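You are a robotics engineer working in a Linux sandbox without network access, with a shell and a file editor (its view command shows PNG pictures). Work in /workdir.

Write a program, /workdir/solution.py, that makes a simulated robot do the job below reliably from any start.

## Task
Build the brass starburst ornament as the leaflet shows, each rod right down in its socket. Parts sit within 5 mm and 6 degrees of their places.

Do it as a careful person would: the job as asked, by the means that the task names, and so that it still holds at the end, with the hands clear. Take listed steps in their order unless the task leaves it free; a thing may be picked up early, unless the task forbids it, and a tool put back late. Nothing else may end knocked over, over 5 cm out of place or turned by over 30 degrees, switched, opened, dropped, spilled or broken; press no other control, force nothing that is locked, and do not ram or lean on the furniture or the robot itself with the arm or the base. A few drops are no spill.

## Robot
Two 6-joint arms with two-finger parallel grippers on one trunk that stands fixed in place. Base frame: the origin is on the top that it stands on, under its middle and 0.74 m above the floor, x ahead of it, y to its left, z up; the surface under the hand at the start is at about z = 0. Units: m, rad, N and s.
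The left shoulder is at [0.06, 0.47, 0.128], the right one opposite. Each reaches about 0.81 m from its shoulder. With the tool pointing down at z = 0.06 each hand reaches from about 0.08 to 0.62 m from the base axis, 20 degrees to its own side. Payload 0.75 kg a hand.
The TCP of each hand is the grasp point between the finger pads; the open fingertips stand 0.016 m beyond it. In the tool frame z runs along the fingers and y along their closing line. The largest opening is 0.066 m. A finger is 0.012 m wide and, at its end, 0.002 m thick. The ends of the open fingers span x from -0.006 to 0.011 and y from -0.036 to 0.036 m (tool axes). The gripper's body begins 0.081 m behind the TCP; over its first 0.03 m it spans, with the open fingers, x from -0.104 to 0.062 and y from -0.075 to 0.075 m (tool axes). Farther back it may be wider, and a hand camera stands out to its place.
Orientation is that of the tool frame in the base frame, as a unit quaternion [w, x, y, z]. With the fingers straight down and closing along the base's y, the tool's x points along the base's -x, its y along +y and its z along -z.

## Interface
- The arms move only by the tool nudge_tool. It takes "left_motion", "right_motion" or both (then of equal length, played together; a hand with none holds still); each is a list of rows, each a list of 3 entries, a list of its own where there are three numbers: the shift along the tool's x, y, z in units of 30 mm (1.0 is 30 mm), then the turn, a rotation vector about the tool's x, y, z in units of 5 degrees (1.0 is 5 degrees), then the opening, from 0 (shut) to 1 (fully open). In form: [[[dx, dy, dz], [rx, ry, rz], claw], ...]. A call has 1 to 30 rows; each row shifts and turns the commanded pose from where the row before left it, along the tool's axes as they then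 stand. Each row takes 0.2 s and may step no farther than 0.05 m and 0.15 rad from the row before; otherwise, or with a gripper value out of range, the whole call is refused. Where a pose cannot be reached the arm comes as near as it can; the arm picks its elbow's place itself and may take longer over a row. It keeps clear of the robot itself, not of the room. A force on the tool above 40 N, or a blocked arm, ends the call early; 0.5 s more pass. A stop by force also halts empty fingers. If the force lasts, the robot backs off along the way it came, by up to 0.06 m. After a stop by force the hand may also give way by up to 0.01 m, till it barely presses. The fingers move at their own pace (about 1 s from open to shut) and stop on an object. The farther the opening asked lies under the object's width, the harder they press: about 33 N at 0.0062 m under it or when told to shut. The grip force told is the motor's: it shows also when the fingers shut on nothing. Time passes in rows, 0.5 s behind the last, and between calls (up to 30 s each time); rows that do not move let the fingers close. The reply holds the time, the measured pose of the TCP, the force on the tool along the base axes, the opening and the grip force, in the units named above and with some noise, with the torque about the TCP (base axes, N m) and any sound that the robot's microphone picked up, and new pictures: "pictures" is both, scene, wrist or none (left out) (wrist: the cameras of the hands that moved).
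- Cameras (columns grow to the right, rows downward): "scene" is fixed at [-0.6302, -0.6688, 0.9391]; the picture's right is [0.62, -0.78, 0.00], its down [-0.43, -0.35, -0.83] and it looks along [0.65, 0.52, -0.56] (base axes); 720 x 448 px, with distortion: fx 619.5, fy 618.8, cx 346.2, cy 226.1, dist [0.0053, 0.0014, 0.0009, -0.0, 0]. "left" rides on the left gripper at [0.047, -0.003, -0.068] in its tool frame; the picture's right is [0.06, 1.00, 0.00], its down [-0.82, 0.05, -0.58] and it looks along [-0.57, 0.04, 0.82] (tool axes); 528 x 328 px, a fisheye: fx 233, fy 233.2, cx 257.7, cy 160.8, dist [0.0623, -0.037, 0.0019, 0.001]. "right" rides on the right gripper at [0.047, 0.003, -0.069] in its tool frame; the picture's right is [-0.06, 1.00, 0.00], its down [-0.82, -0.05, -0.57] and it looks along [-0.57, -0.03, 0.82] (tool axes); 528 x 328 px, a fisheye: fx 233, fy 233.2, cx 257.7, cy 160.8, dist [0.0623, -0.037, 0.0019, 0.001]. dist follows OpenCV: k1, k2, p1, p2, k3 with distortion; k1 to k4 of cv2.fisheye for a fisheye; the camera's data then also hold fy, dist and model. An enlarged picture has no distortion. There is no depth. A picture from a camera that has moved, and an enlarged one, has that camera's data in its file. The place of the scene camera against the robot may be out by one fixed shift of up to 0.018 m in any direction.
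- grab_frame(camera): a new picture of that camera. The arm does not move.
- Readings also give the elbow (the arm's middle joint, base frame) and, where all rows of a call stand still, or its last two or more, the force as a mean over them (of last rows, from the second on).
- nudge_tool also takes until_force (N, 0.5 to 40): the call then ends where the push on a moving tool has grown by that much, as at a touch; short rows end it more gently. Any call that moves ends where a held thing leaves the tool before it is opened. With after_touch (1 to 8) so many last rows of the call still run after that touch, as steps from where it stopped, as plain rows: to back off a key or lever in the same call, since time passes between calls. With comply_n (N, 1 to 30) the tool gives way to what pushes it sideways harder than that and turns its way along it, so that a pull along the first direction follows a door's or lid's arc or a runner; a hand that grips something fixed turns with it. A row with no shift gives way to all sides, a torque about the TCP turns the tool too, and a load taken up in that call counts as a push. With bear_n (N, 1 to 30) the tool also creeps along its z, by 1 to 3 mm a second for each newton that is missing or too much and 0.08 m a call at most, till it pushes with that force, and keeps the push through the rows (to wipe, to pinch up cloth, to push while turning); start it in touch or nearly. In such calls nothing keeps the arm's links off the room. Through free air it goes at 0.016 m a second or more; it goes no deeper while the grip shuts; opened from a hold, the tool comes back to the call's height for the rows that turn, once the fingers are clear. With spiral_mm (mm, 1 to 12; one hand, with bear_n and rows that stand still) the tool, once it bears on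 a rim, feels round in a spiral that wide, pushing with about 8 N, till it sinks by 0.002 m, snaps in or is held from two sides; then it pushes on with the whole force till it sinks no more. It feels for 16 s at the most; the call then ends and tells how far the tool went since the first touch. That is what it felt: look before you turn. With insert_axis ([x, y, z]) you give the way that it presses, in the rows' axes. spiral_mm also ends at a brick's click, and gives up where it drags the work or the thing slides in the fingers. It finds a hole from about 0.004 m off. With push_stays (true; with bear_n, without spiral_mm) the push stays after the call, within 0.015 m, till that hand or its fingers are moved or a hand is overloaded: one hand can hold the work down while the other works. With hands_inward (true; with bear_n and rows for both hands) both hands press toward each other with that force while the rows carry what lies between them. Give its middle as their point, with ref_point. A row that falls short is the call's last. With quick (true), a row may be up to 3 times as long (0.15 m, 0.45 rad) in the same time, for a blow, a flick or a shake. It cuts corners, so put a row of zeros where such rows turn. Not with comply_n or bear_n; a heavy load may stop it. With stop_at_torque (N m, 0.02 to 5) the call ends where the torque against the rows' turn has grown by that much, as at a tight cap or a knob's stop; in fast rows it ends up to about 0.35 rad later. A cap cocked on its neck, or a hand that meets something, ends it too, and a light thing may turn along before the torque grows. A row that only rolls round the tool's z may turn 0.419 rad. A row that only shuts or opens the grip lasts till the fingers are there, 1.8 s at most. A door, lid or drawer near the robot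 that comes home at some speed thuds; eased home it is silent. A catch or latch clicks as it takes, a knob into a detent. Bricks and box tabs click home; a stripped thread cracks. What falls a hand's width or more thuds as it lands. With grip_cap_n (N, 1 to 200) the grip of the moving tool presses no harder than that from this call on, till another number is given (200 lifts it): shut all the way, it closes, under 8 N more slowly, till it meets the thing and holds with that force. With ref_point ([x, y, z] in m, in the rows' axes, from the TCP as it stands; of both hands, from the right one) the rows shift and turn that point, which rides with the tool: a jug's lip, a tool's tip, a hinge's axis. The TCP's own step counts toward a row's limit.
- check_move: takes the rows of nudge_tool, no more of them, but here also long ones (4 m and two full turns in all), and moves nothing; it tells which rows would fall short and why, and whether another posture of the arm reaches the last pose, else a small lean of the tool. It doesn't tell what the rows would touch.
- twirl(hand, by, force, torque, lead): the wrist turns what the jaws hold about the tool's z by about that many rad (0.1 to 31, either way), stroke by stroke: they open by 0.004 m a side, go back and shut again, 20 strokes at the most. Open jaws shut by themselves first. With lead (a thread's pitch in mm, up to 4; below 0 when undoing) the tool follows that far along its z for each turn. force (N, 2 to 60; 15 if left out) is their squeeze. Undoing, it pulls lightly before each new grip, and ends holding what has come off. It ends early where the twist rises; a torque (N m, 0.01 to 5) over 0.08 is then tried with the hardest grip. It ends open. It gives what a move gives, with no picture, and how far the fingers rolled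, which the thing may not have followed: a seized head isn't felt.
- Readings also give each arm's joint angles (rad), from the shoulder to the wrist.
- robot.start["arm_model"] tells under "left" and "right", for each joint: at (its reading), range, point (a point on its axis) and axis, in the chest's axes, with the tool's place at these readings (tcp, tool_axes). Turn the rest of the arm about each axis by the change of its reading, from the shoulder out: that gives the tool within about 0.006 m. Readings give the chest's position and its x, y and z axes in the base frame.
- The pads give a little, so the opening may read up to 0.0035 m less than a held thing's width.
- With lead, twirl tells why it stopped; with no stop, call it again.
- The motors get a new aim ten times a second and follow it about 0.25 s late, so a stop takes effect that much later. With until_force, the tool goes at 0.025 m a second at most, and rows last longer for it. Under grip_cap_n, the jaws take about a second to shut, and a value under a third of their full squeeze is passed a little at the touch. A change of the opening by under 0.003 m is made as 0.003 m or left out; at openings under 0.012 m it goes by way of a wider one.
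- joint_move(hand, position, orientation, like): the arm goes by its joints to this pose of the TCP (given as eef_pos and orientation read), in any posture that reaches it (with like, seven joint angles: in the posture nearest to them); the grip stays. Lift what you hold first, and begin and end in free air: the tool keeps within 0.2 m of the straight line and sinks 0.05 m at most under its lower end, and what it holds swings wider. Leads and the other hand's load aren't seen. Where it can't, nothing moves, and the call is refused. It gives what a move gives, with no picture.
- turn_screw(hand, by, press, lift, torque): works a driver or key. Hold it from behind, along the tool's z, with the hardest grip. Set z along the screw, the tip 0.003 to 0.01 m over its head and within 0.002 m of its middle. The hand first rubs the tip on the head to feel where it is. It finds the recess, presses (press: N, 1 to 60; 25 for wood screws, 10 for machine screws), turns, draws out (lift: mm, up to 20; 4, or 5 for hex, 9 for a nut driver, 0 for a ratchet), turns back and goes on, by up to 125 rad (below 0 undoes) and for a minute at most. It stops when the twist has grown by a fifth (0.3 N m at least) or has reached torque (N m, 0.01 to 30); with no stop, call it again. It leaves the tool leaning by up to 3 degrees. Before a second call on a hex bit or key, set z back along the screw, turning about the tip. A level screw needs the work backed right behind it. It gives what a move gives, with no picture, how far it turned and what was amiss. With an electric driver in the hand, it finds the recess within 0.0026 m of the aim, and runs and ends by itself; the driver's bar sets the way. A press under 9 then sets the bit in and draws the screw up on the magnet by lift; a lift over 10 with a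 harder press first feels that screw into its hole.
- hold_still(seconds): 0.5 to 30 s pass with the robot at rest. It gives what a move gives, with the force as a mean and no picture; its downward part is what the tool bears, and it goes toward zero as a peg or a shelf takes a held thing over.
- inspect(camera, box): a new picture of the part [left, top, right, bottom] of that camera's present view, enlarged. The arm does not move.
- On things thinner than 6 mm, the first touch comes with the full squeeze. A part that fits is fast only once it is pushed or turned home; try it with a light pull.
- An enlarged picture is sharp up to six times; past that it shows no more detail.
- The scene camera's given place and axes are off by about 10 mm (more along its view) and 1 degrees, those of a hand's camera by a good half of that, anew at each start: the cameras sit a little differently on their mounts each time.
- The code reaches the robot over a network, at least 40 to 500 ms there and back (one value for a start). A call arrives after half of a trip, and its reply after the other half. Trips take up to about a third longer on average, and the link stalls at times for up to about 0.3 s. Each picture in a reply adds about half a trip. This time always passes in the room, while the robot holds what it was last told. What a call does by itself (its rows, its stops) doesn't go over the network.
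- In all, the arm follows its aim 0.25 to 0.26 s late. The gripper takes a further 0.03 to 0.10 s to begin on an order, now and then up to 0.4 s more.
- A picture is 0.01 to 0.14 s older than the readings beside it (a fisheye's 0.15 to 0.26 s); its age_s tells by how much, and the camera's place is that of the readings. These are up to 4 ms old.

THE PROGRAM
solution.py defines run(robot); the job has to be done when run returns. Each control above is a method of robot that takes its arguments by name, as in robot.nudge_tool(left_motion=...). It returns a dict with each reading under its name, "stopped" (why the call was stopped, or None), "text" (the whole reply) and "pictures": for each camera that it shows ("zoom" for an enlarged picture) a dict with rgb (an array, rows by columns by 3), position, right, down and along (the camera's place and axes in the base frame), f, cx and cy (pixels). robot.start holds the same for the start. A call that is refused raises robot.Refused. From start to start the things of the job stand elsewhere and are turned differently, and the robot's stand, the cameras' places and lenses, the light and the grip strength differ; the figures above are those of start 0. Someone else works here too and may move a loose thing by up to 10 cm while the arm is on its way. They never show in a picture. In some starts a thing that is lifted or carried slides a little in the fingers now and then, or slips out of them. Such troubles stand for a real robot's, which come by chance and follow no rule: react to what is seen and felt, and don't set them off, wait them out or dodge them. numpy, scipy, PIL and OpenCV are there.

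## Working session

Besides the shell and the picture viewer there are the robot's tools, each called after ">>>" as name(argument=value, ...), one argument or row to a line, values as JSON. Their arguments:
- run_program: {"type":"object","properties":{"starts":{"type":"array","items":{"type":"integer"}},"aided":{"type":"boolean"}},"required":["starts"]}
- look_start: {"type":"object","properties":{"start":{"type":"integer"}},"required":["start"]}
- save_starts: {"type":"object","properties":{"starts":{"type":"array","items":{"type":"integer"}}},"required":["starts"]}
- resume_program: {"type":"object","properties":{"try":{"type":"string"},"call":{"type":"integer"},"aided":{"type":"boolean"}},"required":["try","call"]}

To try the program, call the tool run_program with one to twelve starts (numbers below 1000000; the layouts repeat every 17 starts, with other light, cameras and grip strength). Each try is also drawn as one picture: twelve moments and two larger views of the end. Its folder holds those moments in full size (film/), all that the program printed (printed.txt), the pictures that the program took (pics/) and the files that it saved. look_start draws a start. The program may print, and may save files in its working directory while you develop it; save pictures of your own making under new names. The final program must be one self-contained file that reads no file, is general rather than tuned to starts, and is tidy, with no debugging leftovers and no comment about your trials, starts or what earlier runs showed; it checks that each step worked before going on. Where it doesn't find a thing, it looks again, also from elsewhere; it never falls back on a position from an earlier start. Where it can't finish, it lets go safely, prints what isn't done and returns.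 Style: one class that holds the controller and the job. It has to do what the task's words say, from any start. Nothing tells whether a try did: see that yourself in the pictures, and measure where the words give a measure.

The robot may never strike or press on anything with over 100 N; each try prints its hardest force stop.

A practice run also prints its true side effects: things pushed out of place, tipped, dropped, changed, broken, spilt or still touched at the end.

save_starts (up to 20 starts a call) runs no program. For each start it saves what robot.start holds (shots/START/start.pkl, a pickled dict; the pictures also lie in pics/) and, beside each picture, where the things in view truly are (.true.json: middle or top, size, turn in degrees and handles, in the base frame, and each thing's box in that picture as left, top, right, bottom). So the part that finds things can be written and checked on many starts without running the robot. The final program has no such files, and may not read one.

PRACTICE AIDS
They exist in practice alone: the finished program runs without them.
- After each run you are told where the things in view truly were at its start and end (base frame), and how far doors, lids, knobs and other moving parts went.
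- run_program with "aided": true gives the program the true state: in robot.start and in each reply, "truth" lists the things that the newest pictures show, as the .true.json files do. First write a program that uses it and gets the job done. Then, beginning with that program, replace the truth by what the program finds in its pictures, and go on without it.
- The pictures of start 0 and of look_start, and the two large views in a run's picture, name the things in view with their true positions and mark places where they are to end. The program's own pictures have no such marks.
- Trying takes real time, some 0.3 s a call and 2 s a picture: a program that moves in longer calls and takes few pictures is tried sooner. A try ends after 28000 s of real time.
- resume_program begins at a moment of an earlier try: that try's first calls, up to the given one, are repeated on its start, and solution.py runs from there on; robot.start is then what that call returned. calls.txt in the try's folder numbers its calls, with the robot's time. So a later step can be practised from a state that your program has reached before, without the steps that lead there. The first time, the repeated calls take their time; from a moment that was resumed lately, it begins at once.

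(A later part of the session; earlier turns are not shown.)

```bash
cd /workdir/dev; ls -la; wc -l vis.py kin.py models.py plan.py ctl.py job.py hooks.py exp*.py; cat build.sh
```

```text
total 7712
drwxr-xr-x 3 agent agent    4096 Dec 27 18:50 .
drwxr-xr-x 8 agent agent    4096 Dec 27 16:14 ..
-rw-r--r-- 1 agent agent    3919 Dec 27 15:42 ba.py
-rw-r--r-- 1 agent agent    2840 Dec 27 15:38 base.py
-rw-r--r-- 1 agent agent    2191 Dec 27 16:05 base2.py
-rw-r--r-- 1 agent agent     134 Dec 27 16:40 build.sh
-rw-r--r-- 1 agent agent   21454 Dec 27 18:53 ctl.py
-rw-r--r-- 1 agent agent    7320 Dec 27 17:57 e1.py
-rw-r--r-- 1 agent agent     276 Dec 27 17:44 ed.py
-rw-r--r-- 1 agent agent  174771 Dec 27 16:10 err.pkl
-rw-r--r-- 1 agent agent    1240 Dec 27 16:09 err.py
-rw-r--r-- 1 agent agent    1532 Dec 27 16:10 err2.py
-rw-r--r-- 1 agent agent    1287 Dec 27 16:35 err3.py
-rw-r--r-- 1 agent agent    2031 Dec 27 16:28 exp1.py
-rw-r--r-- 1 agent agent      29 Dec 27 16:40 exp2.py
-rw-r--r-- 1 agent agent     187 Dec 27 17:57 exp3.py
-rw-r--r-- 1 agent agent     785 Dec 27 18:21 exp4.py
-rw-r--r-- 1 agent agent    4164 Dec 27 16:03 fing.py
-rw-r--r-- 1 agent agent     896 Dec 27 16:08 fric.py
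-rw-r--r-- 1 agent agent     795 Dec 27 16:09 fric2.py
-rw-r--r-- 1 agent agent    1698 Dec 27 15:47 geo.pkl
-rw-r--r-- 1 agent agent    6666 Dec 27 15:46 geo.py
-rw-r--r-- 1 agent agent    2750 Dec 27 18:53 hooks.py
-rw-r--r-- 1 agent agent   37299 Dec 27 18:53 job.py
-rw-r--r-- 1 agent agent    1963 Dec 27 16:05 kin.py
-rw-r--r-- 1 agent agent     851 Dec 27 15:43 lay.py
-rw-r--r-- 1 agent agent    1287 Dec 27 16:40 ld.py
-rw-r--r-- 1 agent agent    1085 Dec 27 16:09 lib.py
-rw-r--r-- 1 agent agent 1290657 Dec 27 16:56 m0.png
-rw-r--r-- 1 agent agent  605870 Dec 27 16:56 m1.png
-rw-r--r-- 1 agent agent 2346206 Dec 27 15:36 m2.png
-rw-r--r-- 1 agent agent    9599 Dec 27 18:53 models.py
-rw-r--r-- 1 agent agent    1106 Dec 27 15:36 mont.py
drwxr-xr-x 2 agent agent    4096 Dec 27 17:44 old
-rw-r--r-- 1 agent agent    6034 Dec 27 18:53 plan.py
-rw-r--r-- 1 agent agent    1128 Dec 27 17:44 plantest.py
-rw-r--r-- 1 agent agent     949 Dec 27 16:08 plot.py
-rw-r--r-- 1 agent agent    1156 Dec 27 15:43 reach.py
-rw-r--r-- 1 agent agent     808 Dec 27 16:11 rodgeo.py
-rw-r--r-- 1 agent agent    1962 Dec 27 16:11 room.py
-rw-r--r-- 1 agent agent     734 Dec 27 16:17 sheet.py
-rw-r--r-- 1 agent agent    1411 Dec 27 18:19 sm.py
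-rw-r--r-- 1 agent agent     757 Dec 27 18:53 t.py
-rw-r--r-- 1 agent agent     575 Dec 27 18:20 t2.py
-rw-r--r-- 1 agent agent 1731424 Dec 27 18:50 v.png
-rw-r--r-- 1 agent agent 1484555 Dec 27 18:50 v1.png
-rw-r--r-- 1 agent agent    8021 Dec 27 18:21 vis.py
  176 vis.py
   42 kin.py
  166 models.py
  113 plan.py
  401 ctl.py
  624 job.py
   41 hooks.py
   33 exp1.py
    1 exp2.py
    5 exp3.py
   15 exp4.py
 1617 total
cd /workdir/dev; cat vis.py kin.py models.py plan.py ctl.py job.py hooks.py $1 > ../solution.py; python3 -m py_compile ../solution.py
```

```bash
cd /workdir/dev; cat vis.py kin.py models.py
```

```text
from types import SimpleNamespace as Rod

import cv2
import numpy as np
from scipy.optimize import linear_sum_assignment
from scipy.spatial.transform import Rotation

UP = np.array([0.0, 0.0, 1.0])

def unit(v):
    v = np.asarray(v, float)
    return v / (np.linalg.norm(v, axis=-1, keepdims=True) + 1e-12)

def turn(v):
    return Rotation.from_rotvec(np.array(v, float)).as_matrix()

def turn_of(R):
    return Rotation.from_matrix(np.array(R[:3, :3])).as_rotvec()

def pose(R=np.eye(3), p=(0, 0, 0)):
    T = np.eye(4)
    T[:3, :3], T[:3, 3] = R, p
    return T

def inv(T):
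    return pose(T[:3, :3].T, -T[:3, :3].T @ T[:3, 3])

def apply(T, X):
    return np.asarray(X) @ T[:3, :3].T + T[:3, 3]

def frame(z, x_hint=(0.83, 0.55, 0.1)):
    z = unit(z)
    x = unit(np.asarray(x_hint, float) - z * np.dot(x_hint, z))
    return np.c_[x, np.cross(z, x), z]

def ring(axis, n):
    w = (np.arange(n) + 0.5) * 2 * np.pi / n
    return np.c_[np.cos(w), np.sin(w)] @ frame(axis)[:, :2].T

def view_of(picture, blur=0.8):
    rgb = cv2.GaussianBlur(np.asarray(picture["rgb"], np.float32), (0, 0), blur)
    glare = np.float32(rgb.min(2) > 238)
    rgb = rgb * (110 / max(float(np.mean(rgb)), 30)) + 15
    root = 2 * np.sqrt(rgb)
    view = {k: picture.get(k) for k in ("f", "cx", "cy", "dist", "model")}
    view.update(fy=picture.get("fy", picture["f"]), size=np.array(rgb.shape[1::-1]), log=np.log(rgb), glare=glare,
                gx=cv2.Sobel(root, -1, 1, 0) / 8, gy=cv2.Sobel(root, -1, 0, 1) / 8)
    return view

def project(view, Y):
    Y = np.asarray(Y)
    if view.get("model") == "fisheye":
        r = np.hypot(Y[..., 0], Y[..., 1]) + 1e-12
        t = np.arctan2(r, Y[..., 2])
        scale = t * np.polyval(np.r_[view["dist"][::-1], 1], np.minimum(t, 1.3) ** 2) / r
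    else:
        scale = 1 / np.maximum(Y[..., 2], 1e-3)
    return Y[..., :2] * scale[..., None] * [view["f"], view["fy"]] + [view["cx"], view["cy"]]

def in_view(view, px, margin=3):
    return ((px > margin) & (px < view["size"] - 1 - margin)).all(-1)

def sample(image, px):
    if not np.size(px):
        return np.zeros(np.shape(px)[:-1] + image.shape[2:])
    return cv2.remap(image, np.asarray(px, np.float32), None, cv2.INTER_LINEAR, borderMode=cv2.BORDER_REPLICATE)

def edge(X, along, out, sign=0.0):
    """Outline points as rows: place, tangent, outward normal, and +1 where the outside is brighter."""
    return np.c_[X, np.broadcast_to(along, X.shape), np.broadcast_to(out, X.shape), np.full(len(X), sign)]

def side_outline(eye, origin, axis, radius, stations):
    e = eye - origin - axis * np.dot(eye - origin, axis)
    k = min(radius / (np.linalg.norm(e) + 1e-9), 1)
    normals = [unit(e) * k + s * np.cross(axis, unit(e)) * np.sqrt(1 - k * k) for s in (1, -1)]
    return np.vstack([edge(origin + np.outer(stations, axis) + radius * n, axis, n) for n in normals])

def end_outline(eye, centre, axis, radius, fillet, n):
    u = ring(axis, n)
    core = centre - axis * fillet + u * (radius - fillet)
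    across, ahead = ((eye - core) * u).sum(1), (eye - core) @ axis
    out = unit(u * abs(ahead)[:, None] + np.outer(abs(across), axis))
    return edge(core + fillet * out, np.cross(axis, u), out)[across * ahead < 0]

def ray_hits(X, eye, cylinders):
    """For each point and cylinder (origin, axis, length, radius): does it stand between point and eye?"""
    A, U, length, radius = cylinders[:, :3], cylinders[:, 3:6], cylinders[:, 6], cylinders[:, 7]
    V = eye - X
    pa, va = X @ U.T - (A * U).sum(1), V @ U.T
    va = np.where(abs(va) < 1e-12, 1e-12, va)
    a = (V * V).sum(1)[:, None] - va ** 2 + 1e-15
    b = (X * V).sum(1)[:, None] - V @ A.T - pa * va
    c = (X * X).sum(1)[:, None] - 2 * X @ A.T + (A * A).sum(1) - pa ** 2 - radius ** 2
    root = np.sqrt(np.maximum(b * b - a * c, 0))
    s0, s1 = -pa / va, (length - pa) / va
    enter = np.maximum(np.maximum((-b - root) / a, np.minimum(s0, s1)), 0)
    leave = np.minimum(np.minimum((-b + root) / a, np.maximum(s0, s1)), 1)
    return enter < leave

def trace(view, T, E):
    """Pixels and outward picture normals of outline points, for the thing's pose T in the camera."""
    Y = apply(T, E[:, :3])
    px = project(view, Y)
    t = unit(project(view, Y + 1e-4 * E[:, 3:6] @ T[:3, :3].T) - px)
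    n = np.c_[t[:, 1], -t[:, 0]]
    out = project(view, Y + 1e-4 * E[:, 6:9] @ T[:3, :3].T) - px
    return Y, px, n * np.where((out * n).sum(1) < 0, -1, 1)[:, None]

def contrast(view, px, n, sign, offsets):
    q = px[:, None] + offsets[None, :, None] * n[:, None]
    g = sample(view["gx"], q) * n[:, None, :1] + sample(view["gy"], q) * n[:, None, 1:]
    light = g.mean(2)
    hue = np.linalg.norm(g - light[..., None], axis=2)
    return np.where(sign[:, None] > 0, np.maximum(light, 0) * 1.5, np.hypot(light, 2 * hue))

def measure(view, T, E, sigma):
    Y, px, n = trace(view, T, E)
    s = np.linspace(-2.5 * sigma, 2.5 * sigma, int(max(21, 7 * sigma)))
    e = contrast(view, px, n, E[:, 9], s)
    w = (e / (1 + e / 1.5)) ** 3 * np.exp(-0.5 * (s / sigma) ** 2) + 1e-9
    w /= w.sum(1, keepdims=True)
    shift = w @ s
    spread = w @ s ** 2 - shift ** 2
    weight = np.minimum((w * e).sum(1) / 0.35, 1) ** 2 / (1 + 2 * spread / sigma ** 2) * in_view(view, px)
    return Y, px, n, shift, weight

def fit(view, outline, T, prior, information, sigmas):
    """Pulls the pose T (thing in camera) onto the picture's edges; gives it with its information matrix."""
    H = information
    for sigma in sigmas:
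        E = outline(T)
        if len(E) < 10:
            break
        Y, px, n, shift, weight = measure(view, T, E, sigma)
        g = np.stack([((project(view, Y + 1e-5 * a) - px) * n).sum(1) / 1e-5 for a in np.eye(3)], 1)
        J = np.c_[np.cross(Y - T[:3, 3], g), g]
        off = np.r_[turn_of(T[:3, :3] @ prior[:3, :3].T), T[:3, 3] - prior[:3, 3]]
        step = np.zeros(6)
        for _ in range(3):
            w = weight / (1 + ((shift - J @ step) / (0.6 * sigma)) ** 2) / sigma ** 2
            H = J.T @ (J * w[:, None]) + information
            step = np.linalg.solve(H, 1.25 * J.T @ (w * shift) - information @ off)
        T = pose(turn(step[:3]) @ T[:3, :3], T[:3, 3] + step[3:])
    return T, H

def evidence(view, T, E):
    """For each outline point: has the picture an edge right there, and could it show one?"""
    _, px, n = trace(view, T, E)
    s = np.arange(-5, 5.1, 0.5)
    e = contrast(view, px, n, E[:, 9], s)
    near, far = e[:, abs(s) <= 1].max(1), e[:, abs(s) >= 2.5].mean(1)
    peak = abs(s[abs(s) <= 2.5][e[:, abs(s) <= 2.5].argmax(1)]) <= 1
    found = peak & (near > 0.1) & (near > 1.3 * far)
    blinded = sample(view["glare"], np.stack([px - 2 * n, px + 2 * n], 1)).min(1) > 0.5
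    return found, in_view(view, px) & (found | ~blinded)

def support(view, T, E, least=1):
    """The share of the outline that the picture bears out, counted over at least so many points."""
    found, fair = evidence(view, T, E)
    return (found & fair).sum() / max(fair.sum(), least)

def doubt(angle, place):
    return np.diag(1 / np.r_[np.radians(angle) * np.ones(3), place * np.ones(3)] ** 2)

def sweep(view, camera, E, xs, ys):
    """For each shift (x, y) of an outline over the table, how well the picture's edges match it."""
    shifts = np.stack([*np.meshgrid(xs, ys, indexing="ij"), np.zeros((len(xs), len(ys)))], -1) @ camera[:3, :3]
    total = np.zeros(shifts.shape[:2], np.float32)
    for point, tangent in zip(apply(inv(camera), E[:, :3]), E[:, 3:6] @ camera[:3, :3]):
        px = project(view, point + shifts)
        t = np.float32(unit(project(view, point + shifts + 1e-4 * tangent) - px))
        gx, gy = sample(view["gx"], px), sample(view["gy"], px)
        across, along = [np.linalg.norm(g, axis=2) for g in (gx * t[..., 1:] - gy * t[..., :1], gx * t[..., :1] + gy * t[..., 1:])]
        total += (across - along) / (across + along + 0.6) * in_view(view, px)
    return total / len(E)

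SIDE = {"left": 1, "right": -1}
UPPER_ARM, ELBOW_SET, FOREARM, HAND = 0.3059, 0.1962, 0.3, 0.1998

def spin(axis, angle):
    angle = np.asarray(angle, float)
    i, j = (axis + 1) % 3, (axis + 2) % 3
    R = np.zeros(angle.shape + (3, 3))
    R[..., axis, axis] = 1
    R[..., i, i] = R[..., j, j] = np.cos(angle)
    R[..., j, i], R[..., i, j] = np.sin(angle), -np.sin(angle)
    return R

def shoulder(hand):
    return np.array([0.06, 0.47 * SIDE[hand], 0.128])

def chain(hand, q):
    """Elbow, wrist and tool pose for joint angles q (or for an array of them)."""
    q, s = np.asarray(q, float), -SIDE[hand]
    waist = spin(2, s * q[..., 0])
    elbow = shoulder(hand) + UPPER_ARM * (waist @ spin(1, q[..., 1] + ELBOW_SET))[..., 2]
    fore = waist @ spin(1, q[..., 1] + q[..., 2])
    wrist = elbow + FOREARM * fore[..., 2]
    T = np.zeros(q.shape[:-1] + (4, 4))
    T[..., :3, :3] = fore @ spin(2, s * q[..., 3]) @ spin(1, q[..., 4]) @ spin(2, s * q[..., 5])
    T[..., :3, 3], T[..., 3, 3] = wrist + HAND * T[..., :3, 2], 1
    return elbow, wrist, T

def forward(hand, q):
    return chain(hand, q)[2]

def backward(hand, T):
    """Joint angles (elbow up, wrist not flipped) for tool poses, and the wrist's distance from the shoulder."""
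    s = -SIDE[hand]
    w = T[..., :3, 3] - HAND * T[..., :3, 2] - shoulder(hand)
    span = np.linalg.norm(w, axis=-1)
    bend = np.arccos(np.clip((span ** 2 - UPPER_ARM ** 2 - FOREARM ** 2) / (2 * UPPER_ARM * FOREARM), -1, 1))
    heading = np.arctan2(w[..., 1], w[..., 0])
    upper = np.arccos(w[..., 2] / span) - np.arctan2(FOREARM * np.sin(bend), UPPER_ARM + FOREARM * np.cos(bend))
    R = np.swapaxes(spin(2, heading) @ spin(1, upper + bend), -1, -2) @ T[..., :3, :3]
    return np.stack([s * heading, upper - ELBOW_SET, bend + ELBOW_SET, s * np.arctan2(R[..., 1, 2], R[..., 0, 2]),
                     np.arccos(np.clip(R[..., 2, 2], -1, 1)), s * np.arctan2(R[..., 2, 1], -R[..., 2, 0])], -1), span

BALL_Z, BALL_R, STEM_R = 0.105, 0.0236, 0.0069
BASE_TOP, BASE_R, BASE_FILLET = -0.0555, 0.059, 0.0015
MOUTH, TUBE_R, LIP, BORE_R, CHAMFER = 0.046, 0.00526, 0.0006, 0.00334, 0.00144
RINGS = {"gold": [(0, 0)], "black": [(26, 60 * k) for k in range(6)], "white": [(52, 30 + 60 * k) for k in range(6)]}
KINDS = [kind for kind, sockets in RINGS.items() for _ in sockets]
AXES = np.array([spin(2, np.radians(a)) @ spin(1, np.radians(t)) @ UP for sockets in RINGS.values() for t, a in sockets])
LENGTH = {"gold": 0.15, "black": 0.125, "white": 0.1}
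HEAD_R, HEAD_LENGTH, HEAD_FILLET, SHAFT_R, TIP_FILLET = 0.0073, 0.022, 0.0037, 0.0029, 0.0008
SEAT = 0.024
BLOCK_TOP, ROD_FOOT = 0.04, 0.008

def cylinder(origin, axis, length, radius):
    return np.r_[origin, axis, length, radius][None]

def rod_solid(T, kind, pad=0.0):
    """A rod's frame lies on its head's end, with z running to its tip."""
    return np.r_[cylinder(T[:3, 3] - pad * T[:3, 2], T[:3, 2], HEAD_LENGTH + 2 * pad, HEAD_R + pad),
                 cylinder(T[:3, 3], T[:3, 2], LENGTH[kind] + pad, SHAFT_R + pad)]

def seated(socket):
    return pose(frame(-AXES[socket]), AXES[socket] * (SEAT + LENGTH[KINDS[socket]]))

STAND_SOLID = np.vstack([cylinder(np.zeros(3), a, MOUTH, TUBE_R) for a in AXES]
                        + [cylinder(UP * BASE_TOP, UP, -BASE_TOP, STEM_R),
                           cylinder(-UP * BALL_Z, UP, BALL_Z + BASE_TOP - BASE_FILLET, BASE_R - 0.0005)])

def standing(kind, x, y):
    return pose(frame(-UP), [x, y, ROD_FOOT + LENGTH[kind]])

def lying(kind, middle, heading):
    """A rod's pose when it lies flat on the table, its x axis pointing down."""
    R = spin(2, heading) @ spin(1, np.pi / 2 + (HEAD_R - SHAFT_R) / LENGTH[kind])
    return pose(R, np.r_[middle[:2] - R[:2, 2] * LENGTH[kind] / 2, HEAD_R])

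def stand_outline(eye, filled, others):
    """The stand's visible edges in its own frame (origin in the ball); the last column numbers the sockets."""
    parts = []
    for i, axis in enumerate(AXES):
        u = ring(axis, 20)
        bore = edge(axis * (MOUTH - CHAMFER) + BORE_R * u, np.cross(axis, u), u, 1)
        ray = unit(eye - bore[:, :3])
        slope = np.maximum(ray @ axis, 0.01)[:, None]
        open_to_eye = np.linalg.norm(BORE_R * u + (ray / slope - axis) * CHAMFER, axis=1) < TUBE_R - LIP - 0.0001
        E = np.vstack([bore[open_to_eye & (i not in filled)], end_outline(eye, axis * MOUTH, axis, TUBE_R, LIP, 28),
                       side_outline(eye, np.zeros(3), axis, TUBE_R, np.linspace(BALL_R + 0.003, MOUTH - 0.002, 9))])
        parts.append(np.c_[E, np.full(len(E), i)])
    u, k = ring(eye, 80), BALL_R / np.linalg.norm(eye)
    out = unit(eye) * k + u * np.sqrt(1 - k * k)
    E = np.vstack([edge(BALL_R * out, np.cross(unit(eye), u), out),
                   end_outline(eye, UP * BASE_TOP, UP, BASE_R, BASE_FILLET, 200),
                   side_outline(eye, np.zeros(3), UP, BASE_R, np.linspace(0.004 - BALL_Z, BASE_TOP - 0.004, 12)),
                   side_outline(eye, np.zeros(3), UP, STEM_R, np.linspace(-0.047, -0.026, 8))])
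    E = np.vstack(parts + [np.c_[E, np.full(len(E), -1)]])
    X = E[:, :3] + 0.0002 * E[:, 6:9]
    hit = ray_hits(X, eye, np.vstack([STAND_SOLID, *others]))
    own = np.flatnonzero(E[:, 10] >= 0)
    hit[own, E[own, 10].astype(int)] = False
    ahead = (X * unit(eye - X)).sum(1)
    return E[~hit.any(1) & ~((ahead < 0) & ((X * X).sum(1) - ahead ** 2 < BALL_R ** 2))]

def rod_outline(eye, kind, shown, others=()):
    """A rod's visible edges in its own frame, over the length that is shown."""
    o = np.zeros(3)
    head = np.vstack([end_outline(eye, o, -UP, HEAD_R, HEAD_FILLET, 64),
                      end_outline(eye, UP * HEAD_LENGTH, UP, HEAD_R, HEAD_FILLET, 64),
                      side_outline(eye, o, UP, HEAD_R, np.linspace(HEAD_FILLET, HEAD_LENGTH - HEAD_FILLET, 12))])
    shaft = np.vstack([side_outline(eye, o, UP, SHAFT_R, np.arange(HEAD_LENGTH + 0.001, shown - 0.001, 0.002)),
                       end_outline(eye, UP * shown, UP, SHAFT_R, TIP_FILLET, 40)])
    solid = np.r_[cylinder(UP * 0.001, UP, HEAD_LENGTH - 0.002, HEAD_R), cylinder(o, UP, shown, SHAFT_R)]
    E = np.vstack([head[~ray_hits(head[:, :3], eye, solid[1:])[:, 0]], shaft[~ray_hits(shaft[:, :3], eye, solid[:1])[:, 0]]])
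    return E[~ray_hits(E[:, :3], eye, np.vstack(others)).any(1)] if len(others) else E

def leaflet_outline():
    w, h = LEAFLET_SIZE
    corners = np.array([[-w / 2, 0, 0], [w / 2, 0, 0], [w / 2, h, 0], [-w / 2, h, 0]])
    return np.vstack([edge(a + np.outer(np.linspace(0.04, 0.96, 14), b - a), unit(b - a), np.cross(unit(b - a), UP))
                      for a, b in zip(corners, np.roll(corners, -1, 0))])

def moved_edges(T, E):
    return np.c_[apply(T, E[:, :3]), E[:, 3:6] @ T[:3, :3].T, E[:, 6:9] @ T[:3, :3].T, E[:, 9:]]

def moved_solids(T, solids):
    return np.c_[apply(T, solids[:, :3]), solids[:, 3:6] @ T[:3, :3].T, solids[:, 6:]]

def finger_corners(side, width):
    """In the tool frame: along the inner lower edge to the tip, across it, and back along the outer upper edge."""
    return np.array([[-0.0099, 0.0028, -0.0142], [0.0007, -0.0001, 0.0158], [0.0106, -0.0001, 0.016],
                     [0.0106, 0.0015, 0.016], [0.0155, 0.0129, -0.009]]) * [1, side, 1] + [0, side * width / 2, 0]

def finger_outline(width):
    parts = []
    for s in (1, -1):
        c = finger_corners(s, width)
        for a, b, out, n in zip(c, c[1:], ([-1, -s, 0], [0, -s, 0.3], [1, 0, 1], [1, s, 1]), (18, 16, 4, 24)):
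            parts.append(edge(a + np.outer(np.linspace(0.1, 0.9, n), b - a), unit(b - a), unit(out), 1))
    return np.vstack(parts)

def behind_fingers(eye, X, width, pad=0.001):
    """Which points (tool frame) the fingers hide from the eye, taking them as a screen through their outline."""
    flat = lambda P: np.c_[-(P - eye)[:, 0], (P - eye)[:, 1]] / np.maximum((P - eye)[:, 2:], 1e-3)
    p, hidden = flat(X), np.zeros(len(X), bool)
    for s in (1, -1):
        c = flat(finger_corners(s, width) + [pad, -s * pad, 0])
        inside = np.ones(len(X), bool)
        for a, b in zip(c, c[1:]):
            inside &= s * ((b - a)[0] * (p - a)[:, 1] - (b - a)[1] * (p - a)[:, 0]) <= 0
        hidden |= inside
    return hidden & (X[:, 2] > 0.012)

def hunt(view, outline, guesses, reach, keep):
    """Slides each guess's outline over the picture by up to reach pixels; gives the poses that match best."""
    if "maps" not in view:
        view["maps"] = []
        for a in np.arange(8) * np.pi / 4:
            g = view["gx"] * np.float32(np.cos(a)) + view["gy"] * np.float32(np.sin(a))
            light = g.mean(2)
            for e in (np.hypot(light, 2 * np.linalg.norm(g - light[..., None], axis=2)), np.maximum(light, 0) * 2):
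                e = cv2.resize(e / (e + 0.6), None, fx=1 / 3, fy=1 / 3, interpolation=cv2.INTER_AREA)
                view["maps"].append(cv2.GaussianBlur(e, (0, 0), 0.8) - cv2.GaussianBlur(e, (0, 0), 4) * 0.8)
    r = int(reach / 3) + 1
    maps = np.pad(np.array(view["maps"]), ((0, 0), (2 * r, 2 * r), (2 * r, 2 * r)))
    found = []
    for T in guesses:
        E = outline(T)
        _, px, n = trace(view, T, E)
        use = in_view(view, px, 4 - 3 * r)
        layer = 2 * (np.round(np.arctan2(n[:, 1], n[:, 0]) / (np.pi / 4)).astype(int) % 8) + (E[:, 9] > 0)
        score = np.zeros((2 * r + 1, 2 * r + 1), np.float32)
        for (x, y), k in zip(np.round((px[use] - 1) / 3).astype(int) + r, layer[use]):
            score += maps[k, y:y + 2 * r + 1, x:x + 2 * r + 1]
        dy, dx = np.unravel_index(score.argmax(), score.shape)
        moved = T.copy()
        depth = np.mean(apply(T, E[:, :3])[:, 2]) if len(E) else 0
        moved[:2, 3] += np.array([dx - r, dy - r]) * 3 * depth / view["f"]
        found.append((float(score.max()) / np.sqrt(max(len(E), 1)), moved))
    return [T for _, T in sorted(found, key=lambda f: -f[0])[:keep]]

def slant_of(grip):
    return np.arctan2(grip[0, 2], grip[2, 2])

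def swung(grip, angles):
    """A rod's poses in the tool after it has swung about its head, between the pads."""
    pivot = apply(grip, UP * HEAD_LENGTH / 2)
    T = np.tile(pose(p=pivot), np.shape(angles) + (1, 1))
    T[..., :3, :3] = spin(1, angles)
    return T @ pose(p=-pivot) @ pose(frame(grip[:3, 2], np.cross([0, 1, 0], grip[:3, 2])), grip[:3, 3])

def likely_tips(view, mount, grip, kind):
    """Scans along a held rod's image for cross edges that end a smooth stretch: how clear each is, and its grip."""
    eye, w = mount[:3, 3], np.linspace(-0.9, 0.9, 21)
    sight = apply(grip, UP * HEAD_LENGTH / 2) - eye
    end_on = np.arctan2(sight[0], sight[2]) - slant_of(grip)
    side = -np.sign(end_on)
    grips = swung(grip, end_on + side * np.radians(np.arange(0, 85, 0.05)))
    arc = np.stack([side * SHAFT_R * np.cos(w), SHAFT_R * np.sin(w), np.full(21, LENGTH[kind] - 0.0003), np.ones(21)])
    X = np.swapaxes(grips @ arc, 1, 2)[..., :3]
    px = project(view, apply(inv(mount), X))
    d = np.float32(unit(np.gradient(px, axis=0)))
    g = (sample(view["gx"], px) * d[..., :1] + sample(view["gy"], px) * d[..., 1:]).mean(1)
    light = g.mean(1)
    bare = in_view(view, px).all(1) & ~ray_hits(X[:, 10], eye, rod_solid(grip, kind, 0.0002)[:1])[:, 0]
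    strength = np.hypot(light, 2 * np.linalg.norm(g - light[:, None], axis=1)) * bare
    behind = np.lib.stride_tricks.sliding_window_view(strength[:-21], 120).max(1)
    clearness = strength[140:] * bare[100:-40] / (behind + 0.05)
    return [(clearness[i], grips[140 + i]) for i, _ in peaks(np.float32(clearness[:, None] - 1), 21, 4)]
```

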